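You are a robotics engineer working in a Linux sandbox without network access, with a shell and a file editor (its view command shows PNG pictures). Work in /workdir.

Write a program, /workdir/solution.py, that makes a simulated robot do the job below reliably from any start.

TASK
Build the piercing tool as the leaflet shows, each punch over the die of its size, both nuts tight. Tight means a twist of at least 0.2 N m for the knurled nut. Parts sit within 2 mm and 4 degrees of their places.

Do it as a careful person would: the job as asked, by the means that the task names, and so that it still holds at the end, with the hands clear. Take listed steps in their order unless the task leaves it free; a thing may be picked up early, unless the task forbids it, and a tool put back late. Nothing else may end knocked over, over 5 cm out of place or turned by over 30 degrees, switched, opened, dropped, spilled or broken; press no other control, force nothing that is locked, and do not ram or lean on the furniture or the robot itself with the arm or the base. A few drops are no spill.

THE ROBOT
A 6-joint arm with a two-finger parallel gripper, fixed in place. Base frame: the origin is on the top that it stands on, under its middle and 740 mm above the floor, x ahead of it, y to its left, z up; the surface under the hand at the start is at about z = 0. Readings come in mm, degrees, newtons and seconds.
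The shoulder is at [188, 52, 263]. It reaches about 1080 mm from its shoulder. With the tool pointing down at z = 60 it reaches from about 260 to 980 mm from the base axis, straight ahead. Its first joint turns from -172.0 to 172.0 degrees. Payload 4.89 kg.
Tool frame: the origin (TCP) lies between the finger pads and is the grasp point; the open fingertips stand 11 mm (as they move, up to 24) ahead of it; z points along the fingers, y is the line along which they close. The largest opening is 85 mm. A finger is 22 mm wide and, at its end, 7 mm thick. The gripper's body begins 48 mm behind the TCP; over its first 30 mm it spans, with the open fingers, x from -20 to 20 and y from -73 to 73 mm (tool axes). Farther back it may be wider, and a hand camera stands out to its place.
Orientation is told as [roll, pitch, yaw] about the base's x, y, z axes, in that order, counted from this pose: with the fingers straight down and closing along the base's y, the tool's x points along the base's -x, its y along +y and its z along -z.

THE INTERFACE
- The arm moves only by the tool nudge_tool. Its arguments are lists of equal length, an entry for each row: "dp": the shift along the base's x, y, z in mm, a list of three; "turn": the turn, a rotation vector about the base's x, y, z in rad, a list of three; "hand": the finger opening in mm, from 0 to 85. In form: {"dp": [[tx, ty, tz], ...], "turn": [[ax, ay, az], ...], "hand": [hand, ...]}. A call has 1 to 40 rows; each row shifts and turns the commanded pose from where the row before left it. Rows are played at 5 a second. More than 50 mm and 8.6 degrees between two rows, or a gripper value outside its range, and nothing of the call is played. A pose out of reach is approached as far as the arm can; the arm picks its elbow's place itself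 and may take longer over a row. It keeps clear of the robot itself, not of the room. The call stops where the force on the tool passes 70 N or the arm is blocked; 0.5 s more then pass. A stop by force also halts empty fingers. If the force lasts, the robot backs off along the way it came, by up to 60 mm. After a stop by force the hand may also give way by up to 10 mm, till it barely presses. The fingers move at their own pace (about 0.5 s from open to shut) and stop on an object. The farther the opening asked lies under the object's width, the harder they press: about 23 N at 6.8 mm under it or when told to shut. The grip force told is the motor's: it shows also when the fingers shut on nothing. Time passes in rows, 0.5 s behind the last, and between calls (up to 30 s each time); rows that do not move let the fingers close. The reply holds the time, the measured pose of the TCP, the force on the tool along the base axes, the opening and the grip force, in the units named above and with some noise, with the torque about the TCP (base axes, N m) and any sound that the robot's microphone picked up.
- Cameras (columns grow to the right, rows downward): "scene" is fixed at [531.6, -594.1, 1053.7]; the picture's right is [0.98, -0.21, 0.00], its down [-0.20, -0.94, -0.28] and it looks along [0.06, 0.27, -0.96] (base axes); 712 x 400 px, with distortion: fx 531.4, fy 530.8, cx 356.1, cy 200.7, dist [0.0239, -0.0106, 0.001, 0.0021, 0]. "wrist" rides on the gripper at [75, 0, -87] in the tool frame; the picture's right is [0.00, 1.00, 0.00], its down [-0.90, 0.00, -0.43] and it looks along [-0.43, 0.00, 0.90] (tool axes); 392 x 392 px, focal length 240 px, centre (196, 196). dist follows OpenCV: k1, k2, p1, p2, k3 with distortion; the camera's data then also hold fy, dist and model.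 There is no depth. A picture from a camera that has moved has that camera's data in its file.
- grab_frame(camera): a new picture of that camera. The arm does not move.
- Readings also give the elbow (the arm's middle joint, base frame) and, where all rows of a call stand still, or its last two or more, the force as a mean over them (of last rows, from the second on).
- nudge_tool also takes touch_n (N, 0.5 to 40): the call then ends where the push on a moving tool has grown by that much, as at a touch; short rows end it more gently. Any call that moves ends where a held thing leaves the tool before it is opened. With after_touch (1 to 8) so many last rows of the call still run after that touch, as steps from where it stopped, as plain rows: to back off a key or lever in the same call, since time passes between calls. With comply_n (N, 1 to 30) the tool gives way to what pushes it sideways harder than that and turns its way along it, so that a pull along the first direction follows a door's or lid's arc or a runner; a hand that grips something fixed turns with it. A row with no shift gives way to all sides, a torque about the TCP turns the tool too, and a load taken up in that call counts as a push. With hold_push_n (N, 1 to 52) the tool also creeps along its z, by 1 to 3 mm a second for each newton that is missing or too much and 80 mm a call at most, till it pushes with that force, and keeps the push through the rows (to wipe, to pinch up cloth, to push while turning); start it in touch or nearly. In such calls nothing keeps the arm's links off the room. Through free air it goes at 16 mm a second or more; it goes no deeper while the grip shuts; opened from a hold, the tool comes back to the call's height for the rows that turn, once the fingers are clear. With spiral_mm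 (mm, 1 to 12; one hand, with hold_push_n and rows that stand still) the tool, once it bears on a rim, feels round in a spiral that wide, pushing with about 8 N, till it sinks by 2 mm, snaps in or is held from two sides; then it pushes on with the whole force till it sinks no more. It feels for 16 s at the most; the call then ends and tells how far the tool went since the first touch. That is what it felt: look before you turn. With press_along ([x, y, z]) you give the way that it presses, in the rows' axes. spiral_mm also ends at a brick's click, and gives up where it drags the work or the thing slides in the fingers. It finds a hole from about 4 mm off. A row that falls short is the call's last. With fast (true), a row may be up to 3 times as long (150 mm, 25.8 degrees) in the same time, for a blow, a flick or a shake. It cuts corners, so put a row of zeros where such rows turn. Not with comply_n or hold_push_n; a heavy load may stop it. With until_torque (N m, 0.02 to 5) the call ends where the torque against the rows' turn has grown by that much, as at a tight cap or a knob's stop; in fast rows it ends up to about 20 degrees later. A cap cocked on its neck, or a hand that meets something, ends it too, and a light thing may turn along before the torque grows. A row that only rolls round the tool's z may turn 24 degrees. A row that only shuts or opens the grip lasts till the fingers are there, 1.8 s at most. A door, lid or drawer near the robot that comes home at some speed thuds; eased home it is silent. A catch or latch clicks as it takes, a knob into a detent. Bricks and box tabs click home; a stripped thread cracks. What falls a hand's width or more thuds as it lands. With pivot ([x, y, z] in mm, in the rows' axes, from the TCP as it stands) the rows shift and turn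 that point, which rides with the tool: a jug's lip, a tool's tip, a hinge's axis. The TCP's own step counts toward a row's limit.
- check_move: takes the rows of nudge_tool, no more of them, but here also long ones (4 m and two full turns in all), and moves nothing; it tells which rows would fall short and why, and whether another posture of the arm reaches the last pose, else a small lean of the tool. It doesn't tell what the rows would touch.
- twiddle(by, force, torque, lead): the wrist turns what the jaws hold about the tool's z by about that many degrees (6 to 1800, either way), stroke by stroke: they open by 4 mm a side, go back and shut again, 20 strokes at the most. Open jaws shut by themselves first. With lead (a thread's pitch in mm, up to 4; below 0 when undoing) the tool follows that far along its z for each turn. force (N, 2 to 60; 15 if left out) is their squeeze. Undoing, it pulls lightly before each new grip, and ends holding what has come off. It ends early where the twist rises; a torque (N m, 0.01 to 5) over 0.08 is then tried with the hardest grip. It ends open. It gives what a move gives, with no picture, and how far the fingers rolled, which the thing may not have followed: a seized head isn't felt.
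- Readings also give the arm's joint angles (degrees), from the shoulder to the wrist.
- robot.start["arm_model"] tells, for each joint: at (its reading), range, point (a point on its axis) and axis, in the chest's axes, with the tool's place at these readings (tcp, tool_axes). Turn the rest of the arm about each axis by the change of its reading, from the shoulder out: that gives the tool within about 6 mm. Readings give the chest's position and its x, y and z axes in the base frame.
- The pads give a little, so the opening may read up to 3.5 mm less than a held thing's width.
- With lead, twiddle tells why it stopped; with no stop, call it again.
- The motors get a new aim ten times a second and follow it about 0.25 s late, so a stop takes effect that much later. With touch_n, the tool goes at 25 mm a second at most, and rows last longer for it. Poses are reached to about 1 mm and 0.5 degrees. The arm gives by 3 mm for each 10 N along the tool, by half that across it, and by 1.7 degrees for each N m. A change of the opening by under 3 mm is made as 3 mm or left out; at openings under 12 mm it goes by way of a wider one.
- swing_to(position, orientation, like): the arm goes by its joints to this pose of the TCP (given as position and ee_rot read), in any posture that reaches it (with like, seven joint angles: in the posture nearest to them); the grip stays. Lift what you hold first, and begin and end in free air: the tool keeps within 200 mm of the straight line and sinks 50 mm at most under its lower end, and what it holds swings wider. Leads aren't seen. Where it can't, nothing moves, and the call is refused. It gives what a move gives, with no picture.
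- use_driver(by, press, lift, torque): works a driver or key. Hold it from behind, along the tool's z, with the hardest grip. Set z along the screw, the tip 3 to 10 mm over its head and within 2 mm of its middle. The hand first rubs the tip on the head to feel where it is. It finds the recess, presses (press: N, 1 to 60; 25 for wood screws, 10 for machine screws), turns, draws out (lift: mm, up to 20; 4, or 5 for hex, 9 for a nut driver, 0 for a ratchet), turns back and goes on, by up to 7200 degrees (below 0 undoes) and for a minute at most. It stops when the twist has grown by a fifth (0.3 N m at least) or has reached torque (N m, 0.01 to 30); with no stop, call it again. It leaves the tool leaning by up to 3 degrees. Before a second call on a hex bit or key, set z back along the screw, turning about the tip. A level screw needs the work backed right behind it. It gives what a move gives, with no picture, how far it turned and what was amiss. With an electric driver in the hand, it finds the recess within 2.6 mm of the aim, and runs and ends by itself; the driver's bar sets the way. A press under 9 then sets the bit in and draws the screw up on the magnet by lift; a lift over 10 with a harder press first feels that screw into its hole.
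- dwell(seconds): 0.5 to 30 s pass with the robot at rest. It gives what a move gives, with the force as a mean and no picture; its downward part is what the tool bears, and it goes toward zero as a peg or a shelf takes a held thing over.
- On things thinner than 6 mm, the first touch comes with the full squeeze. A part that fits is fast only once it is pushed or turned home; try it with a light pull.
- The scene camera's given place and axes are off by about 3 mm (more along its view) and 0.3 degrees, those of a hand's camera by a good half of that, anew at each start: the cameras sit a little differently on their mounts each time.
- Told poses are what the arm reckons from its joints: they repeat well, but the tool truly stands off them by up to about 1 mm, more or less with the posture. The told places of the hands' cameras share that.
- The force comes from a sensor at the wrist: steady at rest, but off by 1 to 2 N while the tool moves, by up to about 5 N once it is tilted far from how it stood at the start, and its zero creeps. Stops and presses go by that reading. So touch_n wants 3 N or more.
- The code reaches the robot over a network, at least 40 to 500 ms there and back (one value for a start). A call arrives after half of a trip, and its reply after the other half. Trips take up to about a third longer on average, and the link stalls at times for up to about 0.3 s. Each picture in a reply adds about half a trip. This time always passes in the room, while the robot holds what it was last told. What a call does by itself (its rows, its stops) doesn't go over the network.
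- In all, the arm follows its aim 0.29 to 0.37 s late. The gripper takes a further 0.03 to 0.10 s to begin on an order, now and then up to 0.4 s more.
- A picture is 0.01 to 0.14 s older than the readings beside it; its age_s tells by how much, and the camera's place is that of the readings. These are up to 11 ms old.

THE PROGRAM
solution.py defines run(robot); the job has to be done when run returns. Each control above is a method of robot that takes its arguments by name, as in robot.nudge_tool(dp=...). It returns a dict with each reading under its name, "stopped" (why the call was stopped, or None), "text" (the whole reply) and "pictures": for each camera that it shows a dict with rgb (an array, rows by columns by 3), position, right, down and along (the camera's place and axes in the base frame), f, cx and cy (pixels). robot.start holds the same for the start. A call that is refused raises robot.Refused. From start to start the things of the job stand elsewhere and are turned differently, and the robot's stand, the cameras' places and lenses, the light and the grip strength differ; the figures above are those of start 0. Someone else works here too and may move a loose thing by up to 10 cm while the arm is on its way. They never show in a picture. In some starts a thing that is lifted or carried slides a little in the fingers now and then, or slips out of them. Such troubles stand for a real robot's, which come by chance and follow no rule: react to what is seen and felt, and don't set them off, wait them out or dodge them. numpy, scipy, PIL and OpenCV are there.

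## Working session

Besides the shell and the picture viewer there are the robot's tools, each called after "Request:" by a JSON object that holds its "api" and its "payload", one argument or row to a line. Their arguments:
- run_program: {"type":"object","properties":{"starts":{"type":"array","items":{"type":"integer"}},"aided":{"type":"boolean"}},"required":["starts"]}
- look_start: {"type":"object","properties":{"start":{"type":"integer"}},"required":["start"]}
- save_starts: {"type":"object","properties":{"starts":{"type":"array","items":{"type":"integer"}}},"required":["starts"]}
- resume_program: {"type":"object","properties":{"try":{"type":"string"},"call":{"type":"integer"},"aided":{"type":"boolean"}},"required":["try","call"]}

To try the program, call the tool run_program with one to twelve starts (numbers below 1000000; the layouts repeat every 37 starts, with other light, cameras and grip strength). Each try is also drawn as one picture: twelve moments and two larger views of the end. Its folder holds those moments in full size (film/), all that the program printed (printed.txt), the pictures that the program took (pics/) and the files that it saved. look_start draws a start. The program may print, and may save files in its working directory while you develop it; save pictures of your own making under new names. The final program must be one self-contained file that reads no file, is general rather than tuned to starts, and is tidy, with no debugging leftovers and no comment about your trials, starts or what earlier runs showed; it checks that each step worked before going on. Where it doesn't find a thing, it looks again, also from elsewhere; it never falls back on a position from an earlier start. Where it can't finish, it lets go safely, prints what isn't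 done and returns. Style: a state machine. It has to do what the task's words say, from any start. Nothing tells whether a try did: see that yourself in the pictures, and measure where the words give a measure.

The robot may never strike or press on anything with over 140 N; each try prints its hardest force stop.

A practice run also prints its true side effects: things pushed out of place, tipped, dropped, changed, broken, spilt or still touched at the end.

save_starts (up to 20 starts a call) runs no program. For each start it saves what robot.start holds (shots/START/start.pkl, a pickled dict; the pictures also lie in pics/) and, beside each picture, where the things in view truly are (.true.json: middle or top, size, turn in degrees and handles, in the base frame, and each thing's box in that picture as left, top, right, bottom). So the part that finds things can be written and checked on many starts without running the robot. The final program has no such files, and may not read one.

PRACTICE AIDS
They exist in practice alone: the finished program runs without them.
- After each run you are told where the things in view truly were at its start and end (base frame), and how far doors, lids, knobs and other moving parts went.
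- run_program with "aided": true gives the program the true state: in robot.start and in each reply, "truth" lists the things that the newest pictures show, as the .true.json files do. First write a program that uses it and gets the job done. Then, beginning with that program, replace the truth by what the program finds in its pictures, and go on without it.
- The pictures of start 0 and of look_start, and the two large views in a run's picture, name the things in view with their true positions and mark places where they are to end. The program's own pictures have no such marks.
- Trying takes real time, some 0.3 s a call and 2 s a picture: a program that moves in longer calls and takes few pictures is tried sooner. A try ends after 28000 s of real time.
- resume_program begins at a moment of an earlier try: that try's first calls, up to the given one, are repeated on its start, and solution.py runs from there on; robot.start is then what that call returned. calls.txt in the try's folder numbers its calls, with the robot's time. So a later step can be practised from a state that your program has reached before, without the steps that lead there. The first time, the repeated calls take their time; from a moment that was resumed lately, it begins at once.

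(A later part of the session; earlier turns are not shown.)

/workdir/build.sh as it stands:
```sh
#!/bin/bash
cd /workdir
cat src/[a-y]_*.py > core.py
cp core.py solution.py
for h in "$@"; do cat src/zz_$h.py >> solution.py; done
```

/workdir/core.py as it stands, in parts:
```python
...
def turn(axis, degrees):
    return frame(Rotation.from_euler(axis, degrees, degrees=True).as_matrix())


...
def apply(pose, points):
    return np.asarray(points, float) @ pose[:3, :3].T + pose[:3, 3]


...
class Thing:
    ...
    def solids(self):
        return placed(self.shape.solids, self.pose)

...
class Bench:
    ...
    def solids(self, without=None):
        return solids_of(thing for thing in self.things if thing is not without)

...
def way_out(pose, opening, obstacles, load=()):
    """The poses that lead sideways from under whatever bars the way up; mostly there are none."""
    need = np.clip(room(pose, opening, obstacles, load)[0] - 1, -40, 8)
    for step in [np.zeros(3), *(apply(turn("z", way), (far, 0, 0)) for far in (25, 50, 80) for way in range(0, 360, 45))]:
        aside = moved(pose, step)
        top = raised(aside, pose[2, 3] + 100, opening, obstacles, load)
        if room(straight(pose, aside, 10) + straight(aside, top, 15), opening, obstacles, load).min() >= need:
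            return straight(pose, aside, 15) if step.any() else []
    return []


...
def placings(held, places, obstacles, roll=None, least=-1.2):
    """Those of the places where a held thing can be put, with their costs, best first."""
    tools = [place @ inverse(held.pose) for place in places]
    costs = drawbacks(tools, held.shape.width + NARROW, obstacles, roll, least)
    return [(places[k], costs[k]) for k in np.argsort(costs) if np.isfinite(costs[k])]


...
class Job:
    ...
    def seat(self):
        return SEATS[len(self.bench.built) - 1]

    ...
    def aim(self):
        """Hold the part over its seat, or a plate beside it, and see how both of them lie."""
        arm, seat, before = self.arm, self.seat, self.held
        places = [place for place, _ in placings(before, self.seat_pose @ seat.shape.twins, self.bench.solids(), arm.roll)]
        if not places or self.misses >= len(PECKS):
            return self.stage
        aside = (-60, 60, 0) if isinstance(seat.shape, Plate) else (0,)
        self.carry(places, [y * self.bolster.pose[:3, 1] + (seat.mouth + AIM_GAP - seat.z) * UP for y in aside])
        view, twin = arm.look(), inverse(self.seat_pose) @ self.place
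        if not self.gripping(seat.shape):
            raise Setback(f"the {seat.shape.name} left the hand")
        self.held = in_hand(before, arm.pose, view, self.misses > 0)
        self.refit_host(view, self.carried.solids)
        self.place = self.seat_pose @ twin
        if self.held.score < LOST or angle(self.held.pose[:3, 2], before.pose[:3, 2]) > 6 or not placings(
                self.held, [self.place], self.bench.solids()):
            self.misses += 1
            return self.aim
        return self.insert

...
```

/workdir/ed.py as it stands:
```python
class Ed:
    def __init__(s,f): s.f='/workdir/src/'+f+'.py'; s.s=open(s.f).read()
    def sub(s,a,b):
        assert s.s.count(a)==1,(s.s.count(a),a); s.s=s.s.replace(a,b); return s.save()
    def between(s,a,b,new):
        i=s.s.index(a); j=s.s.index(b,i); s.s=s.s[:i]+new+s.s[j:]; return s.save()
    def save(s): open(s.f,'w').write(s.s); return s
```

```bash
cd /workdir && cat src/b_vision.py; sed -n 215,222p src/f_job.py
```

```text
# ---------------------------------------------------------------- pictures

DARK_FLANK = 0.8    # a steel rod that lies on the bench looks so much thinner on either side


class View:
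    """A picture with its camera, ready for colour and edge measurements."""

    def __init__(self, picture, blockers=(), mount=np.eye(4)):
        axes = np.array([picture["right"], picture["down"], picture["along"]], float).T
        self.told = frame(Rotation.from_matrix(axes).as_matrix(), picture["position"])
        self.camera = self.told @ mount
        self.focal = np.array([picture["f"], picture.get("fy", picture["f"])], float)
        self.centre = np.array([picture["cx"], picture["cy"]], float) - 0.5
        self.dist = np.array(picture.get("dist", np.zeros(5)), float)
        self.blockers = list(blockers)
        self.rgb = np.asarray(picture["rgb"], np.float32)[..., :3]
        self.size = np.array(self.rgb.shape[1::-1])
        red, green, blue = cv2.split(cv2.GaussianBlur(self.rgb, (0, 0), 0.7))
        level = (red + green + blue) / 3
        channels = np.dstack([level, 0.8 * (red - blue), green - (red + blue) / 2])
        self.gx = cv2.Scharr(channels, cv2.CV_32F, 1, 0) / 32
        self.gy = cv2.Scharr(channels, cv2.CV_32F, 0, 1) / 32
        self.faint = 1.5 + 1.2 * float(np.median(np.linalg.norm(self.gx, axis=2)))
        red, green, blue = np.log(red + 8), np.log(green + 8), np.log(blue + 8)
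        tone = np.dstack([(red + green + blue) / 3, red - blue, green - (red + blue) / 2])
        wood = (np.abs(tone[..., 1] - 0.52) < 0.26) & (np.abs(tone[..., 2] - 0.03) < 0.07)
        self.tone = tone - (np.median(tone[wood], 0) if wood.any() else np.zeros(3, np.float32))

    @property
    def eye(self):
        return self.camera[:3, 3]

    def project(self, points):
        q = (np.asarray(points, float) - self.eye) @ self.camera[:3, :3]
        xy = q[..., :2] / np.maximum(q[..., 2:], 1.0)
        if self.dist.any():
            k1, k2, p1, p2, k3 = self.dist[:5]
            x, y = np.moveaxis(np.clip(xy, -1.3, 1.3), -1, 0)
            r2 = x * x + y * y
            gain = 1 + r2 * (k1 + r2 * (k2 + r2 * k3))
            xy = np.stack([x * gain + 2 * p1 * x * y + p2 * (r2 + 2 * x * x),
                           y * gain + p1 * (r2 + 2 * y * y) + 2 * p2 * x * y], -1)
        return xy * self.focal + self.centre

    def scale(self, point):
        """Pixels for each mm at that point."""
        return self.focal[0] / np.linalg.norm(point - self.eye)

    def along_sight(self, point, z):
        """The point at height z that shows in the same place as the given one."""
        return self.eye + (point - self.eye) * (z - self.eye[2]) / (point[2] - self.eye[2])

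    def sees(self, points, others=()):
        uv = self.project(points)
        seen = ((uv > 3) & (uv < self.size - 4)).all(1)
        solids = [*self.blockers, *others]
        if solids and seen.any():
            middle = points[seen].mean(0)
            extent = np.linalg.norm(points[seen] - middle, axis=1).max()
            balls, ray = np.array([solid.ball for solid in solids]), middle - self.eye
            t = np.clip((balls[:, :3] - self.eye) @ ray / (ray @ ray), 0, 1)
            miss = np.linalg.norm(self.eye + t[:, None] * ray - balls[:, :3], axis=1) - balls[:, 3]
            for k in np.flatnonzero(miss < extent + 2):
                seen &= ~solids[k].hides(points, self.eye, 0.7)
        return seen

    def cover(self, solids, grow=0.0):
        """A mask of the pixels that the solids take up."""
        mask = np.zeros(self.rgb.shape[:2], np.uint8)
        for solid in solids:
            uv = np.clip(self.project(solid.hull(grow)), -3000, 3000)
            cv2.fillConvexPoly(mask, cv2.convexHull(np.round(uv).astype(np.int32)), 1)
        return mask > 0

    def colour(self, finish):
        """How much each pixel looks like that finish (0 to 1), judged against the bench."""
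        light, warm, green = cv2.split(self.tone)
        grey = ramp(-warm, 0.14, 0.3) * ramp(warm, -0.8, -0.65) * ramp(-green, -0.11, -0.06)
        if finish == "steel":
            return grey * ramp(light, -0.7, -0.3)
        if finish == "black":
            return grey * ramp(-light, 0.05, 0.35)
        if finish == "cream":
            return grey * ramp(light, 0.1, 0.35) * ramp(warm, -0.46, -0.38)
        if finish == "yellow":
            return ramp(green, 0.05, 0.11) * ramp(warm, -0.35, -0.22)
        if finish == "green":
            return ramp(green, 0.08, 0.14) * ramp(-warm, 0.3, 0.42)
        if finish == "blue":
            return ramp(-warm, 0.7, 0.9)
        wood = ramp(-np.abs(warm), -0.26, -0.16) * ramp(-np.abs(green), -0.08, -0.05)
        return wood if finish == "wood" else 1 - wood

    def sample(self, image, uv, smooth=cv2.INTER_LINEAR):
        uv = np.asarray(uv, np.float32)
        return cv2.remap(image, uv if uv.ndim == 3 else uv[None], None, smooth)


class Plan:
    """A level square of the room, onto which views are laid flat."""

    def __init__(self, views, centre, reach, z, step, known=()):
        offsets = np.arange(-reach, reach + step, step)
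        x, y = np.meshgrid(centre[0] + offsets, centre[1] + offsets)
        self.points, self.step = np.dstack([x, y, np.full_like(x, z)]), step
        self.layers = []
        for view in views:
            free = ~(view.cover(view.blockers, 2) | view.cover(known, 1))
            uv = view.project(self.points).astype(np.float32)
            near = 400 / np.linalg.norm(self.points - view.eye, axis=2)
            self.layers.append((view, uv, view.sample(free.astype(np.float32), uv) * near ** 4))
        self.seen = sum(weight for _, _, weight in self.layers)

    def laid(self, image_of):
        total = sum(view.sample(image_of(view), uv) * weight for view, uv, weight in self.layers)
        return (total / (self.seen + 1e-4)).astype(np.float32)

    def colour(self, finish):
        return self.laid(lambda view: view.colour(finish))

    def stencil(self, boxes, yaw, size):
        """A mask of the (x0, x1, y0, y1) boxes, turned by the yaw."""
        n = int(size / self.step) + 1
        y, x = np.mgrid[-n:n + 1, -n:n + 1] * self.step
        c, s = np.cos(np.radians(yaw)), np.sin(np.radians(yaw))
        u, v = c * x + s * y, c * y - s * x
        inside = np.max([np.min([u - x0, x1 - u, v - y0, y1 - v], 0) for x0, x1, y0, y1 in boxes], 0)
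        return ramp(inside, -self.step / 2, self.step / 2).astype(np.float32)

    def blur(self, image, mm):
        return cv2.GaussianBlur(image, (0, 0), mm / self.step)


class TopPlan(Plan):
    """The plan just over a plate, where a part stands out by edges that are not those of the things known."""

    def __init__(self, view, plate, z, things):
        higher = [solid for thing in things for solid in thing.solids if solid.pose[2, 3] > plate.middle[2] + 6]
        super().__init__([view], plate.middle, plate.shape.length / 2 + 50, z, 1.5, higher)
        known = np.zeros(view.rgb.shape[:2], np.uint8)
        for thing in things:
            for u, v in view.project(apply(thing.pose, outline(thing.shape, thing.pose, view)[0])):
                cv2.circle(known, (round(u), round(v)), 3, 1, -1)
        edges = ramp(np.sqrt((view.gx ** 2 + view.gy ** 2).sum(2)), 1.5 * view.faint, 3 * view.faint) * (1 - known)
        self.busy = cv2.morphologyEx(self.laid(lambda _: edges), cv2.MORPH_CLOSE, np.ones((7, 7)))

    def colour(self, finish):
        return 1 - self.busy if finish == "wood" else self.busy * super().colour(finish)


def correlate(image, kernel):
    return cv2.filter2D(image, -1, kernel, borderType=cv2.BORDER_CONSTANT)


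def find_flat(shape, plan, count=3):
    """The likeliest poses of a thing that lies flat on the bench, judged by its colour in the plan."""
    like = plan.colour(shape.finish)
    contrast = like - plan.colour("wood")
    size = np.hypot(*np.abs(shape.margin).reshape(-1, 2, 2).max((0, 2)))

    def respond(yaw):
        inside = plan.stencil(shape.footprint, yaw, size)
        outside = plan.stencil(shape.margin, yaw, size) * (1 - inside)
        merit = correlate(contrast, inside / inside.sum() - 0.7 * outside / outside.sum())
        return merit * (correlate(like, outside / outside.sum()) < 0.3) if isinstance(shape, Turned) else merit

    yaws = np.arange(0, 180 if isinstance(shape, (Plate, Rails)) else 360, min(450 / size, 15))
    merit = np.array([respond(yaw) for yaw in yaws])
    merit[:, plan.blur(like, min(size / 2, 35)) < 0.03] = 0
    rest = shift(z=-shape.radius if isinstance(shape, Turned) else -shape.height)
    poses = []
    while len(poses) < count and merit.max() > 0.5:
        k, row, column = np.unravel_index(merit.argmax(), merit.shape)
        spot = plan.points[row, column]
        poses.append(shift(*spot) @ turn("z", yaws[k]) @ rest)
        merit[:, np.linalg.norm(plan.points - spot, axis=2) < 0.5 * size] = 0
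    return poses


def find_blobs(finish, plan, size=9.0):
    """Points of the plan that show small round patches of that finish."""
    smooth = plan.blur(plan.colour(finish), size)
    xx, xy, yy = (cv2.Sobel(smooth, -1, *order) / 4 for order in ((2, 0), (1, 1), (0, 2)))
    roundness = -((xx + yy) / 2 + np.hypot((xx - yy) / 2, xy)) * (size / plan.step) ** 2
    peaks = (roundness == cv2.dilate(roundness, np.ones((11, 11)))) & (roundness > 0.035)
    return plan.points[peaks & (plan.blur(plan.colour("wood"), 2 * size) > 0.2)]


def outline(shape, pose, view, others=()):
    """The edge points and tangents that the view shows, and their share of all."""
    eye = apply(inverse(pose), view.eye)
    points, tangents = (np.vstack(part) for part in zip(*shape.edges(eye)))
    own = np.ones(len(points), bool)
    for solid in shape.opaque:
        own &= ~solid.hides(points, eye, -0.1)
    points, tangents = points[own], tangents[own]
    if shape.finish == "steel" and abs(pose[2, 2]) < 0.7:
        points[:, :2] -= DARK_FLANK * unit(points[:, :2]) * tangents[:, 2:]
    seen = view.sees(apply(pose, points), others)
    return points[seen], tangents[seen], seen.sum() / max(len(seen), 1)


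def normals(view, pose, points, tangents):
    uv = view.project(apply(pose, points))
    along = unit(view.project(apply(pose, points + 0.1 * tangents)) - uv)
    return uv, along[:, ::-1] * (1, -1)


def nearest_edges(view, uv, normal, reach):
    """Across each outline point: the offset of the picture's edge, and how sure it is."""
    steps = np.arange(-reach - 0.5, reach + 0.6, 0.25)
    xy = uv[:, None] + steps[:, None] * normal[:, None]
    gx, gy = (view.sample(g, xy, cv2.INTER_CUBIC) for g in (view.gx, view.gy))
    nx, ny = normal[:, 0, None, None], normal[:, 1, None, None]
    across = np.linalg.norm(gx * nx + gy * ny, axis=2)
    along = np.linalg.norm(gy * nx - gx * ny, axis=2)
    left, middle, right = across[:, :-2], across[:, 1:-1], across[:, 2:]
    sure = middle ** 2 / (middle ** 2 + 3 * along[:, 1:-1] ** 2 + view.faint ** 2)
    sure *= (middle > left) & (middle >= right)
    merit = sure * middle ** 0.3 * np.exp(-0.5 * (steps[1:-1] / (0.7 * reach)) ** 2)
    pick = np.arange(len(uv)), merit.argmax(1)
    bend = np.minimum(left[pick] - 2 * middle[pick] + right[pick], -1e-6)
    fine = np.clip(0.5 * (left[pick] - right[pick]) / bend, -0.5, 0.5)
    return steps[1:-1][pick[1]] + 0.25 * fine, sure[pick]


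def grain(view, rows, normal):
    """For each row of pixels: how much the picture changes along the normals rather than across them."""
    gx, gy = view.sample(view.gx, rows), view.sample(view.gy, rows)
    nx, ny = normal[:, :1].astype(np.float32), normal[:, 1:].astype(np.float32)
    across, along = ((gx * nx + gy * ny) ** 2).sum(2), ((gy * nx - gx * ny) ** 2).sum(2)
    return ((across - along) / (across + along + (2 * view.faint) ** 2)).mean(1)


def slide(shape, pose, view, reach, others=()):
    """Shift a pose over the bench to where its outline lies best on the picture's edges."""
    points, tangents, _ = outline(shape, pose, view, others)
    if len(points) < 8:
        return -1.0, pose
    thin = slice(None, None, len(points) // 200 + 1)
    uv, normal = normals(view, pose, points[thin], tangents[thin])
    top = apply(pose, (0, 0, shape.height))
    offsets = np.arange(-reach, reach + 0.01, max(0.8 / view.scale(top), reach / 14))
    shifts = np.array([(x, y, 0) for x in offsets for y in offsets])
    xy = uv[None] + (view.project(top + shifts) - view.project(top))[:, None]
    merit = grain(view, xy, normal)
    return float(merit.max()), moved(pose, shifts[merit.argmax()])


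def edge_equations(shape, pose, view, reach, basis, others=()):
    """Weighted linear equations for a small twist of the pose in the basis frame."""
    points, tangents, _ = outline(shape, pose, view, others)
    if len(points) < 4:
        return np.zeros((0, 6)), np.zeros(0)
    uv, normal = normals(view, pose, points, tangents)
    offset, sure = nearest_edges(view, uv, normal, reach)
    local = apply(inverse(basis) @ pose, points)
    motions = [np.tile(axis, (len(local), 1)) for axis in np.eye(3)]
    motions += [np.cross(axis, local) for axis in np.eye(3)]
    slopes = np.array([((view.project(apply(basis, local + 1e-4 * m)) - uv) * normal).sum(1) / 1e-4
                       for m in motions]).T
    weight = np.sqrt(sure / (1 + (offset / (0.35 * reach)) ** 2))
    return slopes * weight[:, None], offset * weight


def agreement(shape, pose, view, others=()):
    """How well the outline lies on edges (0 to 1), and the share of it that is in view."""
    points, tangents, share = outline(shape, pose, view, others)
    if len(points) < 8:
        return 0.0, 0.0
    offset, sure = nearest_edges(view, *normals(view, pose, points, tangents), 1.5)
    return float((sure * np.exp(-0.5 * (offset / 0.7) ** 2)).mean()), share


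def likeness(shape, pose, view, others=()):
    """How much the upper side shows the shape's finish (0 to 1), and a grain along its curves (-1 to 1)."""
    points, tangents = (np.vstack(part) for part in zip(*shape.crown(pose[2, :3])))
    seen = view.sees(apply(pose, points), others)
    if seen.sum() < 4:
        return 0.0, 0.0
    uv, normal = normals(view, pose, points[seen], tangents[seen])
    glare = ramp(view.sample(view.rgb, uv)[..., :2].min(2), 235, 250)
    finish = np.maximum(view.sample(view.colour(shape.finish), uv), 0.4 * glare)
    return float(finish.mean()), float(grain(view, uv[None], normal)[0])


def fit(shape, pose, views, slack, others=(), basis=None, reaches=(3, 3, 2, 2, 1.5)):
    """Refine a pose on the pictures' edges.

    The slack tells how far it is expected to be off, along (mm) and about
    (degrees) the axes of the basis frame, which is the part's own if not given.
    """
    basis = pose if basis is None else basis
    stiffness = np.diag(1 / np.r_[slack[:3], np.radians(slack[3:])] ** 2)
    total, relative = np.zeros(6), inverse(basis) @ pose
    for reach in reaches:
        rows = [edge_equations(shape, pose, view, reach, basis, others) for view in views]
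        slopes, offsets = np.vstack([r[0] for r in rows]), np.concatenate([r[1] for r in rows])
        step = np.linalg.solve(slopes.T @ slopes + stiffness, slopes.T @ offsets - stiffness @ total)
        total += step
        basis = basis @ twist(step)
        pose = basis @ relative
    return frame(Rotation.from_matrix(pose[:3, :3]).as_matrix(), pose[:3, 3])


def calibrate(views, pose):
    """From several views of the bolster: its pose, and the hand camera's place on its mount."""
    mount, total = np.eye(4), np.zeros(12)
    slack = np.r_[20, 20, 0.5, np.radians([0.1, 0.1, 5]), 2, 2, 4, np.radians([0.3, 0.3, 0.3])]
    stiffness = np.diag(1 / slack ** 2)
    for reach in (5, 4, 3, 3, 2, 2, 1.5, 1.5):
        slopes, offsets = [], []
        for view in views:
            of_part, offset = edge_equations(BOLSTER, pose, view, reach, pose)
            of_camera = edge_equations(BOLSTER, pose, view, reach, view.camera)[0]
            slopes.append(np.c_[of_part, -of_camera])
            offsets.append(offset)
        slopes, offsets = np.vstack(slopes), np.concatenate(offsets)
        step = np.linalg.solve(slopes.T @ slopes + stiffness, slopes.T @ offsets - stiffness @ total)
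        total += step
        pose, mount = pose @ twist(step[:6]), mount @ twist(step[6:])
        for view in views:
            view.camera = view.told @ mount
    return pose, mount
        self.bolster.pose, self.arm.mount = calibrate(self.views, guess.pose)
        if judged(BOLSTER, self.bolster.pose, self.views, ()).score < 0.55:
            raise Setback("the views of the bolster do not agree")
        return self.begin(self.survey)

    def survey(self):
        bench, middle = self.bench, apply(self.bolster.pose, (70, 30, 0))
        self.views += filter(None, (self.look_at(apply(self.bolster.pose, spot), 290, 110) for spot in SWEEP))
```

```bash
cd /workdir && python3 - <<'E'
from ed import Ed
Ed('d_arm').sub('''    for step in [np.zeros(3), *(apply(turn("z", way), (far, 0, 0)) for far in (25, 50, 80) for way in range(0, 360, 45))]:
''','''    steps = [apply(turn("z", way), (far, 0, 0)) for far in (25, 50, 80) for way in range(0, 360, 45)]
    for step in [np.zeros(3), *steps]:
''')
Ed('f_job').sub('''        places = [place for place, _ in placings(before, self.seat_pose @ seat.shape.twins, self.bench.solids(), arm.roll)]
''','''        ways = placings(before, self.seat_pose @ seat.shape.twins, self.bench.solids(), arm.roll)
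        places = [place for place, _ in ways]
''')
E
./build.sh dev; awk 'length>120{print FILENAME": "FNR}' src/[a-y]_*.py; cat dev.py; grep -v '^      #' runs/037_start79/trace.txt | head -50 | cut -c1-170; ls runs/037_start79
```

```text
import numpy as np, cv2, json, pickle
def cam(p):
    R=np.array([p['right'],p['down'],p['along']],float)
    K=np.array([[p['f'],0,p['cx']],[0,p.get('fy',p['f']),p['cy']],[0,0,1.]])
    return np.array(p['position'],float),R,K,np.array(p.get('dist',np.zeros(5)),float)
def back(p,uv,z=0):
    c,R,K,d=cam(p)
    n=cv2.undistortPoints(np.array(uv,float).reshape(-1,1,2),K,d).reshape(-1,2)
    r=np.c_[n,np.ones(len(n))]@R
    return c+r*((z-c[2])/r[:,2])[:,None]
def start(s): return pickle.load(open(f'/workdir/shots/{s}/start.pkl','rb'))
def proj(p,P):
    c,R,K,d=cam(p)
    q=(np.asarray(P,float).reshape(-1,3)-c)@R.T
    return cv2.projectPoints(q,np.zeros(3),np.zeros(3),K,d)[0].reshape(-1,2)
def rect(p,o,ex,ey,xr,yr,s=6,grid=10):
    xs=np.arange(xr[0],xr[1],1/s); ys=np.arange(yr[1],yr[0],-1/s)
    X,Y=np.meshgrid(xs,ys); P=np.array(o)+X[...,None]*np.array(ex)+Y[...,None]*np.array(ey)
    uv=proj(p,P).reshape(*X.shape,2).astype(np.float32)-0.5
    im=cv2.remap(p['rgb'][...,::-1],uv[...,0],uv[...,1],cv2.INTER_CUBIC)
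    if grid:
        for x in np.arange(np.ceil(xr[0]/grid)*grid,xr[1],grid):
            i=int(round((x-xr[0])*s)); cv2.line(im,(i,0),(i,8),(0,0,255),1); cv2.putText(im,str(int(x)),(i-8,20),0,0.35,(0,0,255),1)
            for y in np.arange(np.ceil(yr[0]/grid)*grid,yr[1],grid): cv2.circle(im,(i,int(round((yr[1]-y)*s))),1,(0,0,255),-1)
        for y in np.arange(np.ceil(yr[0]/grid)*grid,yr[1],grid):
            i=int(round((yr[1]-y)*s)); cv2.putText(im,str(int(y)),(2,i+3),0,0.35,(0,0,255),1)
    return im
def load(run,n,c='wrist'): return pickle.load(open(f'/workdir/runs/{run}/{n}.pkl','rb'))['pictures'][c]
import os,glob
STARTS=sorted(int(os.path.basename(d)) for d in glob.glob('/workdir/shots/*') if os.path.exists(d+'/start.pkl'))
def truth(s):
    T=json.load(open(f'/workdir/shots/{s}/pics/000_scene.true.json'))['things']
    return T
def bolster_truth(s):
    T=truth(s); p=[t for t in T if t['name']=='guide pillar'][0]; a=np.radians(p['yaw'])
    ex=np.array([np.cos(a),np.sin(a),0]); ey=np.array([-np.sin(a),np.cos(a),0])
    return np.array([*p['centre'][:2],0])-200*ex-90*ey,ex,ey
def draw(view,items,k=2,others=()):
    import core as C
    im=cv2.resize(view.rgb[...,::-1].astype(np.uint8),None,fx=k,fy=k,interpolation=cv2.INTER_CUBIC)
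    for it in items:
        shape,pose=it[:2]
        P,T,_=C.outline(shape,pose,view,others)
        uv=(view.project(C.apply(pose,P))+0.5)*k-0.5
        for u in uv: cv2.circle(im,(int(round(u[0])),int(round(u[1]))),0 if k<3 else 1,(0,0,255),-1)
        if len(it)>2 and len(uv): cv2.putText(im,it[2],(int(uv[:,0].max())+2,int(uv[:,1].mean())),0,0.45,(255,255,0),1)
    return im
def sheet(ims,cols=4,name='tmp/m1.png',h=None):
    if h: ims=[cv2.resize(i,(int(i.shape[1]*h/i.shape[0]),h),interpolation=cv2.INTER_AREA) for i in ims]
    H=max(i.shape[0] for i in ims); W=max(i.shape[1] for i in ims); rows=(len(ims)+cols-1)//cols
    out=np.zeros((rows*H,cols*W,3),np.uint8)
    for k,i in enumerate(ims): out[k//cols*H:k//cols*H+i.shape[0],k%cols*W:k%cols*W+i.shape[1]]=i
    cv2.imwrite(name,out)
class Fake:
    Refused=KeyError
    def __init__(s,e): s.start=e['state']; s.e=e
    def grab_frame(s,camera): return {'pictures':{camera:s.e['pic']}}
def view_of(e,mount=np.eye(4)):
    import core as C
    a=C.Arm(Fake(e)); a.mount=mount; return a.look(e['cam'])
def getlog(run): return pickle.load(open(f'/workdir/runs/{run}/log.pkl','rb'))
def compare(things,T):
    import core as C
    out=[]; used=set()
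    for t in T:
        c=[x for x in things if np.hypot(*(x.pose[:2,3]-t['centre'][:2]))<12]
        if not c: out.append(f"MISSING {t['name']} {t['centre']}"); continue
        x=c[0]; used.add(x); mid=C.apply(x.pose,(0,0,t['size'][2]/2 if 'punch plate'==t['name'] else x.shape.height/2)); e=np.hypot(*(mid[:2]-t['centre'][:2]))
        s=f"{x.score:.2f}"
        bad=x.shape.name!=t['name'] or e>2.0
        if isinstance(x.shape,C.Plate):
            dy=(np.degrees(np.arctan2(x.pose[1,0],x.pose[0,0]))-t['yaw']+180)%360-180
            if x.shape is C.BACKING: dy=(dy+90)%180-90
            tl=C.angle(x.pose[:3,2],C.UP); dz=mid[2]-t['centre'][2]
            bad|=abs(dy)>2 or abs(tl-t['tilt'])>2.5 or abs(dz)>2.5
            if bad: s+=f" dyaw {dy:.0f} tilt {tl:.0f}/{t['tilt']} dz {dz:.1f}"
        out.append(f"[BAD {t['name']} as {x.shape.name} e{e:.1f} {s}]" if bad else s)
    for x in things:
        if x not in used: out.append(f"EXTRA {x.shape.name} {x.pose[:3,3].round()} {x.score:.2f}")
    return ' '.join(out)
def SHAPE(name):
    import core as C
    return {s.name:s for s in C.PLATES+C.TURNED+[C.BOLSTER,C.HOLDER,C.RAILS,C.LEAFLET,C.UNKNOWN]}[name]
def thing(t):
    import core as C
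    return t and C.Thing(SHAPE(t[0]),t[1],t[2])
def unpack(e):
    import core as C
    a=C.Arm(Fake(e)); a.mount=e['mount']; v=a.look(e['cam'])
    b=C.Bench(); b.loose=[thing(t) for t in e['loose']]; b.built=[thing(t) for t in e['built']]; b.fixtures=[thing(t) for t in e['fixtures']]
    b.sought=C.SEATS[len(b.built)-1].shape if 0<len(b.built)<=16 else None; b.mistaken=e.get('mistaken',[])
    return a,v,b,thing(e['held'])
def crop(im,k,c,r):
    x,y=(np.array(c)*k).astype(int); r=int(r*k)
    p=cv2.copyMakeBorder(im,r,r,r,r,cv2.BORDER_CONSTANT)
    return p[y:y+2*r,x:x+2*r]
  find_bolster #0-5 
  find_leaflet #5-8 [(array([ 464.1, -114.5]), 0.69)]
  calibrate #8-23 (array([ 549.7, -329.8,    0.1]), array([ 0.6, -1.5,  2.5]))
  survey #23-65 ([0.69, np.float64(0.56), 0.6], 16, '0.87 0.84 0.80 0.73 0.63 0.59 0.55 0.78 0.75 0.75 0.75 0.74 0.71 0.69 0.65 0.63')
== 1 guide pillar #65 t=78.5
  sight #67-68 [ 749.4 -239.5    4. ] 0.64 err [-0.6  0.5 -0.5] tilt 0.0/0 lean 0 cost 0.0
  aim #71-74 held 0.67 d [-0.1  0.3 -0.1] 0.1 err [-0.5  0.4  0. ] tilt 0.0/0 | [bolster 0.58 [ 549.5 -329.3    0.1]]
  insert #74-77 short -0.0
  check #80-81 [pillar 0.70 [ 477.5 -329.3    4.1]] [bolster 0.94 [ 549.5 -329.4    0.1]] err [-0.4  0.7 -0.4] tilt 0.0/0
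== 2 guide pillar #81 t=118.4
  sight #83-84 [ 795. -239.    4.] 0.65 err [ 0.   1.  -0.5] tilt 0.0/0 lean 0 cost 0.0
  aim #87-90 held 0.64 d [0.4 0.3 0.5] 0.2 err [-0.1  0.5 -0.8] tilt 0.2/0 | [bolster 0.84 [ 549.5 -330.     0.1]]
  insert #90-93 short -0.6
  check #96-97 [pillar 0.66 [ 621.7 -329.5    4.1]] [bolster 0.85 [ 549.8 -329.8    0.1]] err [-0.3  0.5 -0.4] tilt 0.0/0
== 3 small die bush #97 t=144.8
  sight #99-100 [ 628.8 -253.4   -0. ] 0.58 err [-0.2  0.6 -0.5] tilt 0.0/0 lean 0 cost 2.4
  aim #103-106 held 0.56 d [-0.1  0.1 -0.3] 0.0 err [-0.   0.2  0.5] tilt 0.3/0 | [bolster 0.65 [ 549.8 -329.3    0.1]]
  insert #106-109 short 0.3
  check #112-113 [bush 0.64 [ 525.8 -329.6   14.1]] [bolster 0.87 [ 549.6 -329.5    0. ]] err [-0.2  0.4 -0.4] tilt 0.0/0
== 4 medium die bush #113 t=168.8
  sight #115-116 [ 727.4 -394.2   -0. ] 0.59 err [-0.6  0.8 -0.5] tilt 0.0/0 lean 0 cost 2.3
  aim #119-122 held 0.57 d [ 0.   0.1 -0.1] 0.1 err [-0.3  0.1 -0.8] tilt 0.4/0 | [bolster 0.63 [ 549.7 -329.2   -0.1]]
  insert #122-125 short 0.2
  check #128-129 [bush 0.64 [ 547.9 -329.3   13.9]] [bolster 0.76 [ 549.8 -329.3   -0.2]] err [-0.1  0.7 -0.6] tilt 0.0/0
== 5 large die bush #129 t=195.8
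  !! approach #129-129 t=195.8: the large die bush is out of reach 
  recover #129-131 
  search #131-134 [(array([ 970.8, -478.2,    8.5]), np.float64(0.73), 'err [ 0.8  0.8 -0.5] tilt 0.0/0')]
  !! drag #134-134 t=203.4: there is no clear way for the hand 
  recover #134-136 
  search #136-139 [(array([ 970.5, -478.5,    8.5]), np.float64(0.74), 'err [ 0.5  0.5 -0.5] tilt 0.0/0')]
  !! approach #139-139 t=211.8: the large die bush is out of reach 
  recover #139-141 
  search #141-144 [(array([ 970.4, -478.5,    8.5]), np.float64(0.73), 'err [ 0.4  0.5 -0.5] tilt 0.0/0')]
  !! drag #144-144 t=218.5: there is no clear way for the hand 
  recover #144-146 
  search #146-149 [(array([ 970.5, -478.3,    8.5]), np.float64(0.75), 'err [ 0.5  0.7 -0.5] tilt 0.0/0')]
  !! approach #149-149 t=232.6: the large die bush is out of reach 
  recover #149-151 
  search #151-154 -
  search #154-157 -
  search #157-160 [(array([ 970.4, -478.5,    8.5]), np.float64(0.7), 'err [ 0.4  0.5 -0.5] tilt 0.0/0')]
  !! drag #160-160 t=248.6: there is no clear way for the hand 
  recover #160-162 
  search #162-165 -
  search #165-168 -
  search #168-173 -
  search #173-176 -
  search #176-179 -
  search #179-182 -
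calls.txt
film
film.png
log.pkl
moves.pkl
pics
printed.txt
solution.py
trace.txt
```

```bash
cd /workdir && ./py t_g.py 037_start79:134 | cut -c1-200 | head -70; ls runs/037_start79/film
```

```text
134 search [('leaflet', array([ 464.1, -114.5,    1. ])), ('holder', array([ 840.2, -239.8,   13. ])), ('rails', array([ 270., -335.,    5.])), ('die plate', array([ 268. , -337.8,   15.3])), ('backin
[ 970.4 -478.1    8.5] [-0.  0.  1.] 0 0.6066882610321045
0 0.5 purch 6.5 best gap -inf leaflet [ 0. -0. -1.] 
0 1 purch 14.5 best gap -inf leaflet [ 0. -0. -1.] 
10 2.0 purch 5.0 best gap -inf leaflet [-0.2 -0.  -1. ] 
10 4.75 purch 4.25 best gap -inf leaflet [-0.2 -0.  -1. ] 
10 1 purch 13.0 best gap -inf leaflet [-0.2 -0.  -1. ] 
10 3 purch 12.25 best gap -inf leaflet [-0.2 -0.  -1. ] 
-10 2.0 purch 5.0 best gap -inf leaflet [ 0.2 -0.  -1. ] 
-10 4.75 purch 4.25 best gap -inf leaflet [ 0.2 -0.  -1. ] 
-10 1 purch 13.0 best gap -inf leaflet [ 0.2 -0.  -1. ] 
-10 3 purch 12.25 best gap -inf leaflet [ 0.2 -0.  -1. ] 
20 2.75 purch 4.25 best gap -inf leaflet [-0.3 -0.  -0.9] 
20 1 purch 12.25 best gap -inf leaflet [-0.3 -0.  -0.9] 
20 3 purch 10.25 best gap -inf leaflet [-0.3 -0.  -0.9] 
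-20 2.75 purch 4.25 best gap -inf leaflet [ 0.3 -0.  -0.9] 
-20 1 purch 12.25 best gap -inf leaflet [ 0.3 -0.  -0.9] 
-20 3 purch 10.25 best gap -inf leaflet [ 0.3 -0.  -0.9] 
30 2.75 purch 4.25 best gap -27.0 leaflet [ 0.5 -0.1 -0.9] 
30 1 purch 12.25 best gap -29.4 leaflet [ 0.5 -0.1 -0.9] 
30 3 purch 8.75 best gap -22.1 leaflet [ 0.5 -0.1 -0.9] 
-30 2.75 purch 4.25 best gap -25.5 leaflet [ 0.4 -0.2 -0.9] 
-30 1 purch 12.25 best gap -28.1 leaflet [ 0.4 -0.2 -0.9] 
-30 3 purch 8.75 best gap -21.0 leaflet [ 0.4 -0.2 -0.9] 
38 1.75 purch 5.25 best gap -16.9 leaflet [ 0.6 -0.2 -0.8] 
38 1 purch 13.25 best gap -19.1 leaflet [ 0.6 -0.2 -0.8] 
38 3 purch 8.0 best gap -15.0 leaflet [ 0.6 -0.2 -0.8] 
-38 1.75 purch 5.25 best gap -14.9 leaflet [ 0.5 -0.3 -0.8] 
-38 1 purch 13.25 best gap -17.4 leaflet [ 0.5 -0.3 -0.8] 
-38 3 purch 8.0 best gap -12.6 leaflet [ 0.5 -0.3 -0.8] 
45 0.5 purch 6.5 best gap -16.6 leaflet [ 0.7 -0.2 -0.7] 
45 1 purch 14.5 best gap -18.9 leaflet [ 0.7 -0.2 -0.7] 
45 3 purch 7.75 best gap -15.4 leaflet [ 0.7 -0.2 -0.7] 
-45 0.5 purch 6.5 best gap -14.1 leaflet [ 0.6 -0.3 -0.7] 
-45 1 purch 14.5 best gap -16.8 leaflet [ 0.6 -0.3 -0.7] 
-45 3 purch 7.75 best gap -12.7 leaflet [ 0.6 -0.3 -0.7] 
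55 2.25 purch 4.75 best gap -23.2 leaflet [ 0.8 -0.2 -0.6] 
55 1 purch 12.75 best gap -25.8 leaflet [ 0.8 -0.2 -0.6] 
55 3 purch 9.0 best gap -22.6 leaflet [ 0.8 -0.2 -0.6] 
-55 2.25 purch 4.75 best gap -20.9 leaflet [ 0.7 -0.4 -0.6] 
-55 1 purch 12.75 best gap -23.8 leaflet [ 0.7 -0.4 -0.6] 
-55 3 purch 9.0 best gap -20.2 leaflet [ 0.7 -0.4 -0.6] 
90 0.5 purch 6.5 best gap -inf leaflet [-1.  0. -0.] 
90 2.5 purch 6.5 best gap -inf leaflet [-1.  0. -0.] 
90 1 purch 14.5 best gap -inf leaflet [-1.  0. -0.] 
90 3 purch 14.5 best gap -inf leaflet [-1.  0. -0.] 
-90 0.5 purch 6.5 best gap -inf leaflet [ 1. -0.  0.] 
-90 2.5 purch 6.5 best gap -inf leaflet [ 1. -0.  0.] 
-90 1 purch 14.5 best gap -inf leaflet [ 1. -0.  0.] 
-90 3 purch 14.5 best gap -inf leaflet [ 1. -0.  0.] 
00_0s.png
01_23s.png
02_65s.png
03_99s.png
04_129s.png
05_160s.png
06_233s.png
07_293s.png
08_366s.png
09_451s.png
10_625s.png
11_704s.png
```

Request:
{"api": "look_start", "payload": {
  "start": 79
}}

```text
clock: 0.0
position: [443.4, -331.3, 307.2]
ee_rot: [0.0, 0.0, 0.0]
ft_force: [0.0, 0.0, 0.0]
moment: [0.0, 0.0, 0.0]
opening: 85.3
grip_force: 0.0
joint angles: [-56.2, 2.9, 0.0, 107.7, 110.7, 90.0, -56.2]
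elbow: [77.9, -14.0, 686.9]
chest position: [-0.0, 0.0, 263.1]
chest axes: [[1.0, 0.0, 0.0], [0.0, 1.0, 0.0], [0.0, 0.0, 1.0]]
pictures: runs/038_start79/pics/000_scene.png, runs/038_start79/pics/000_wrist.png
```

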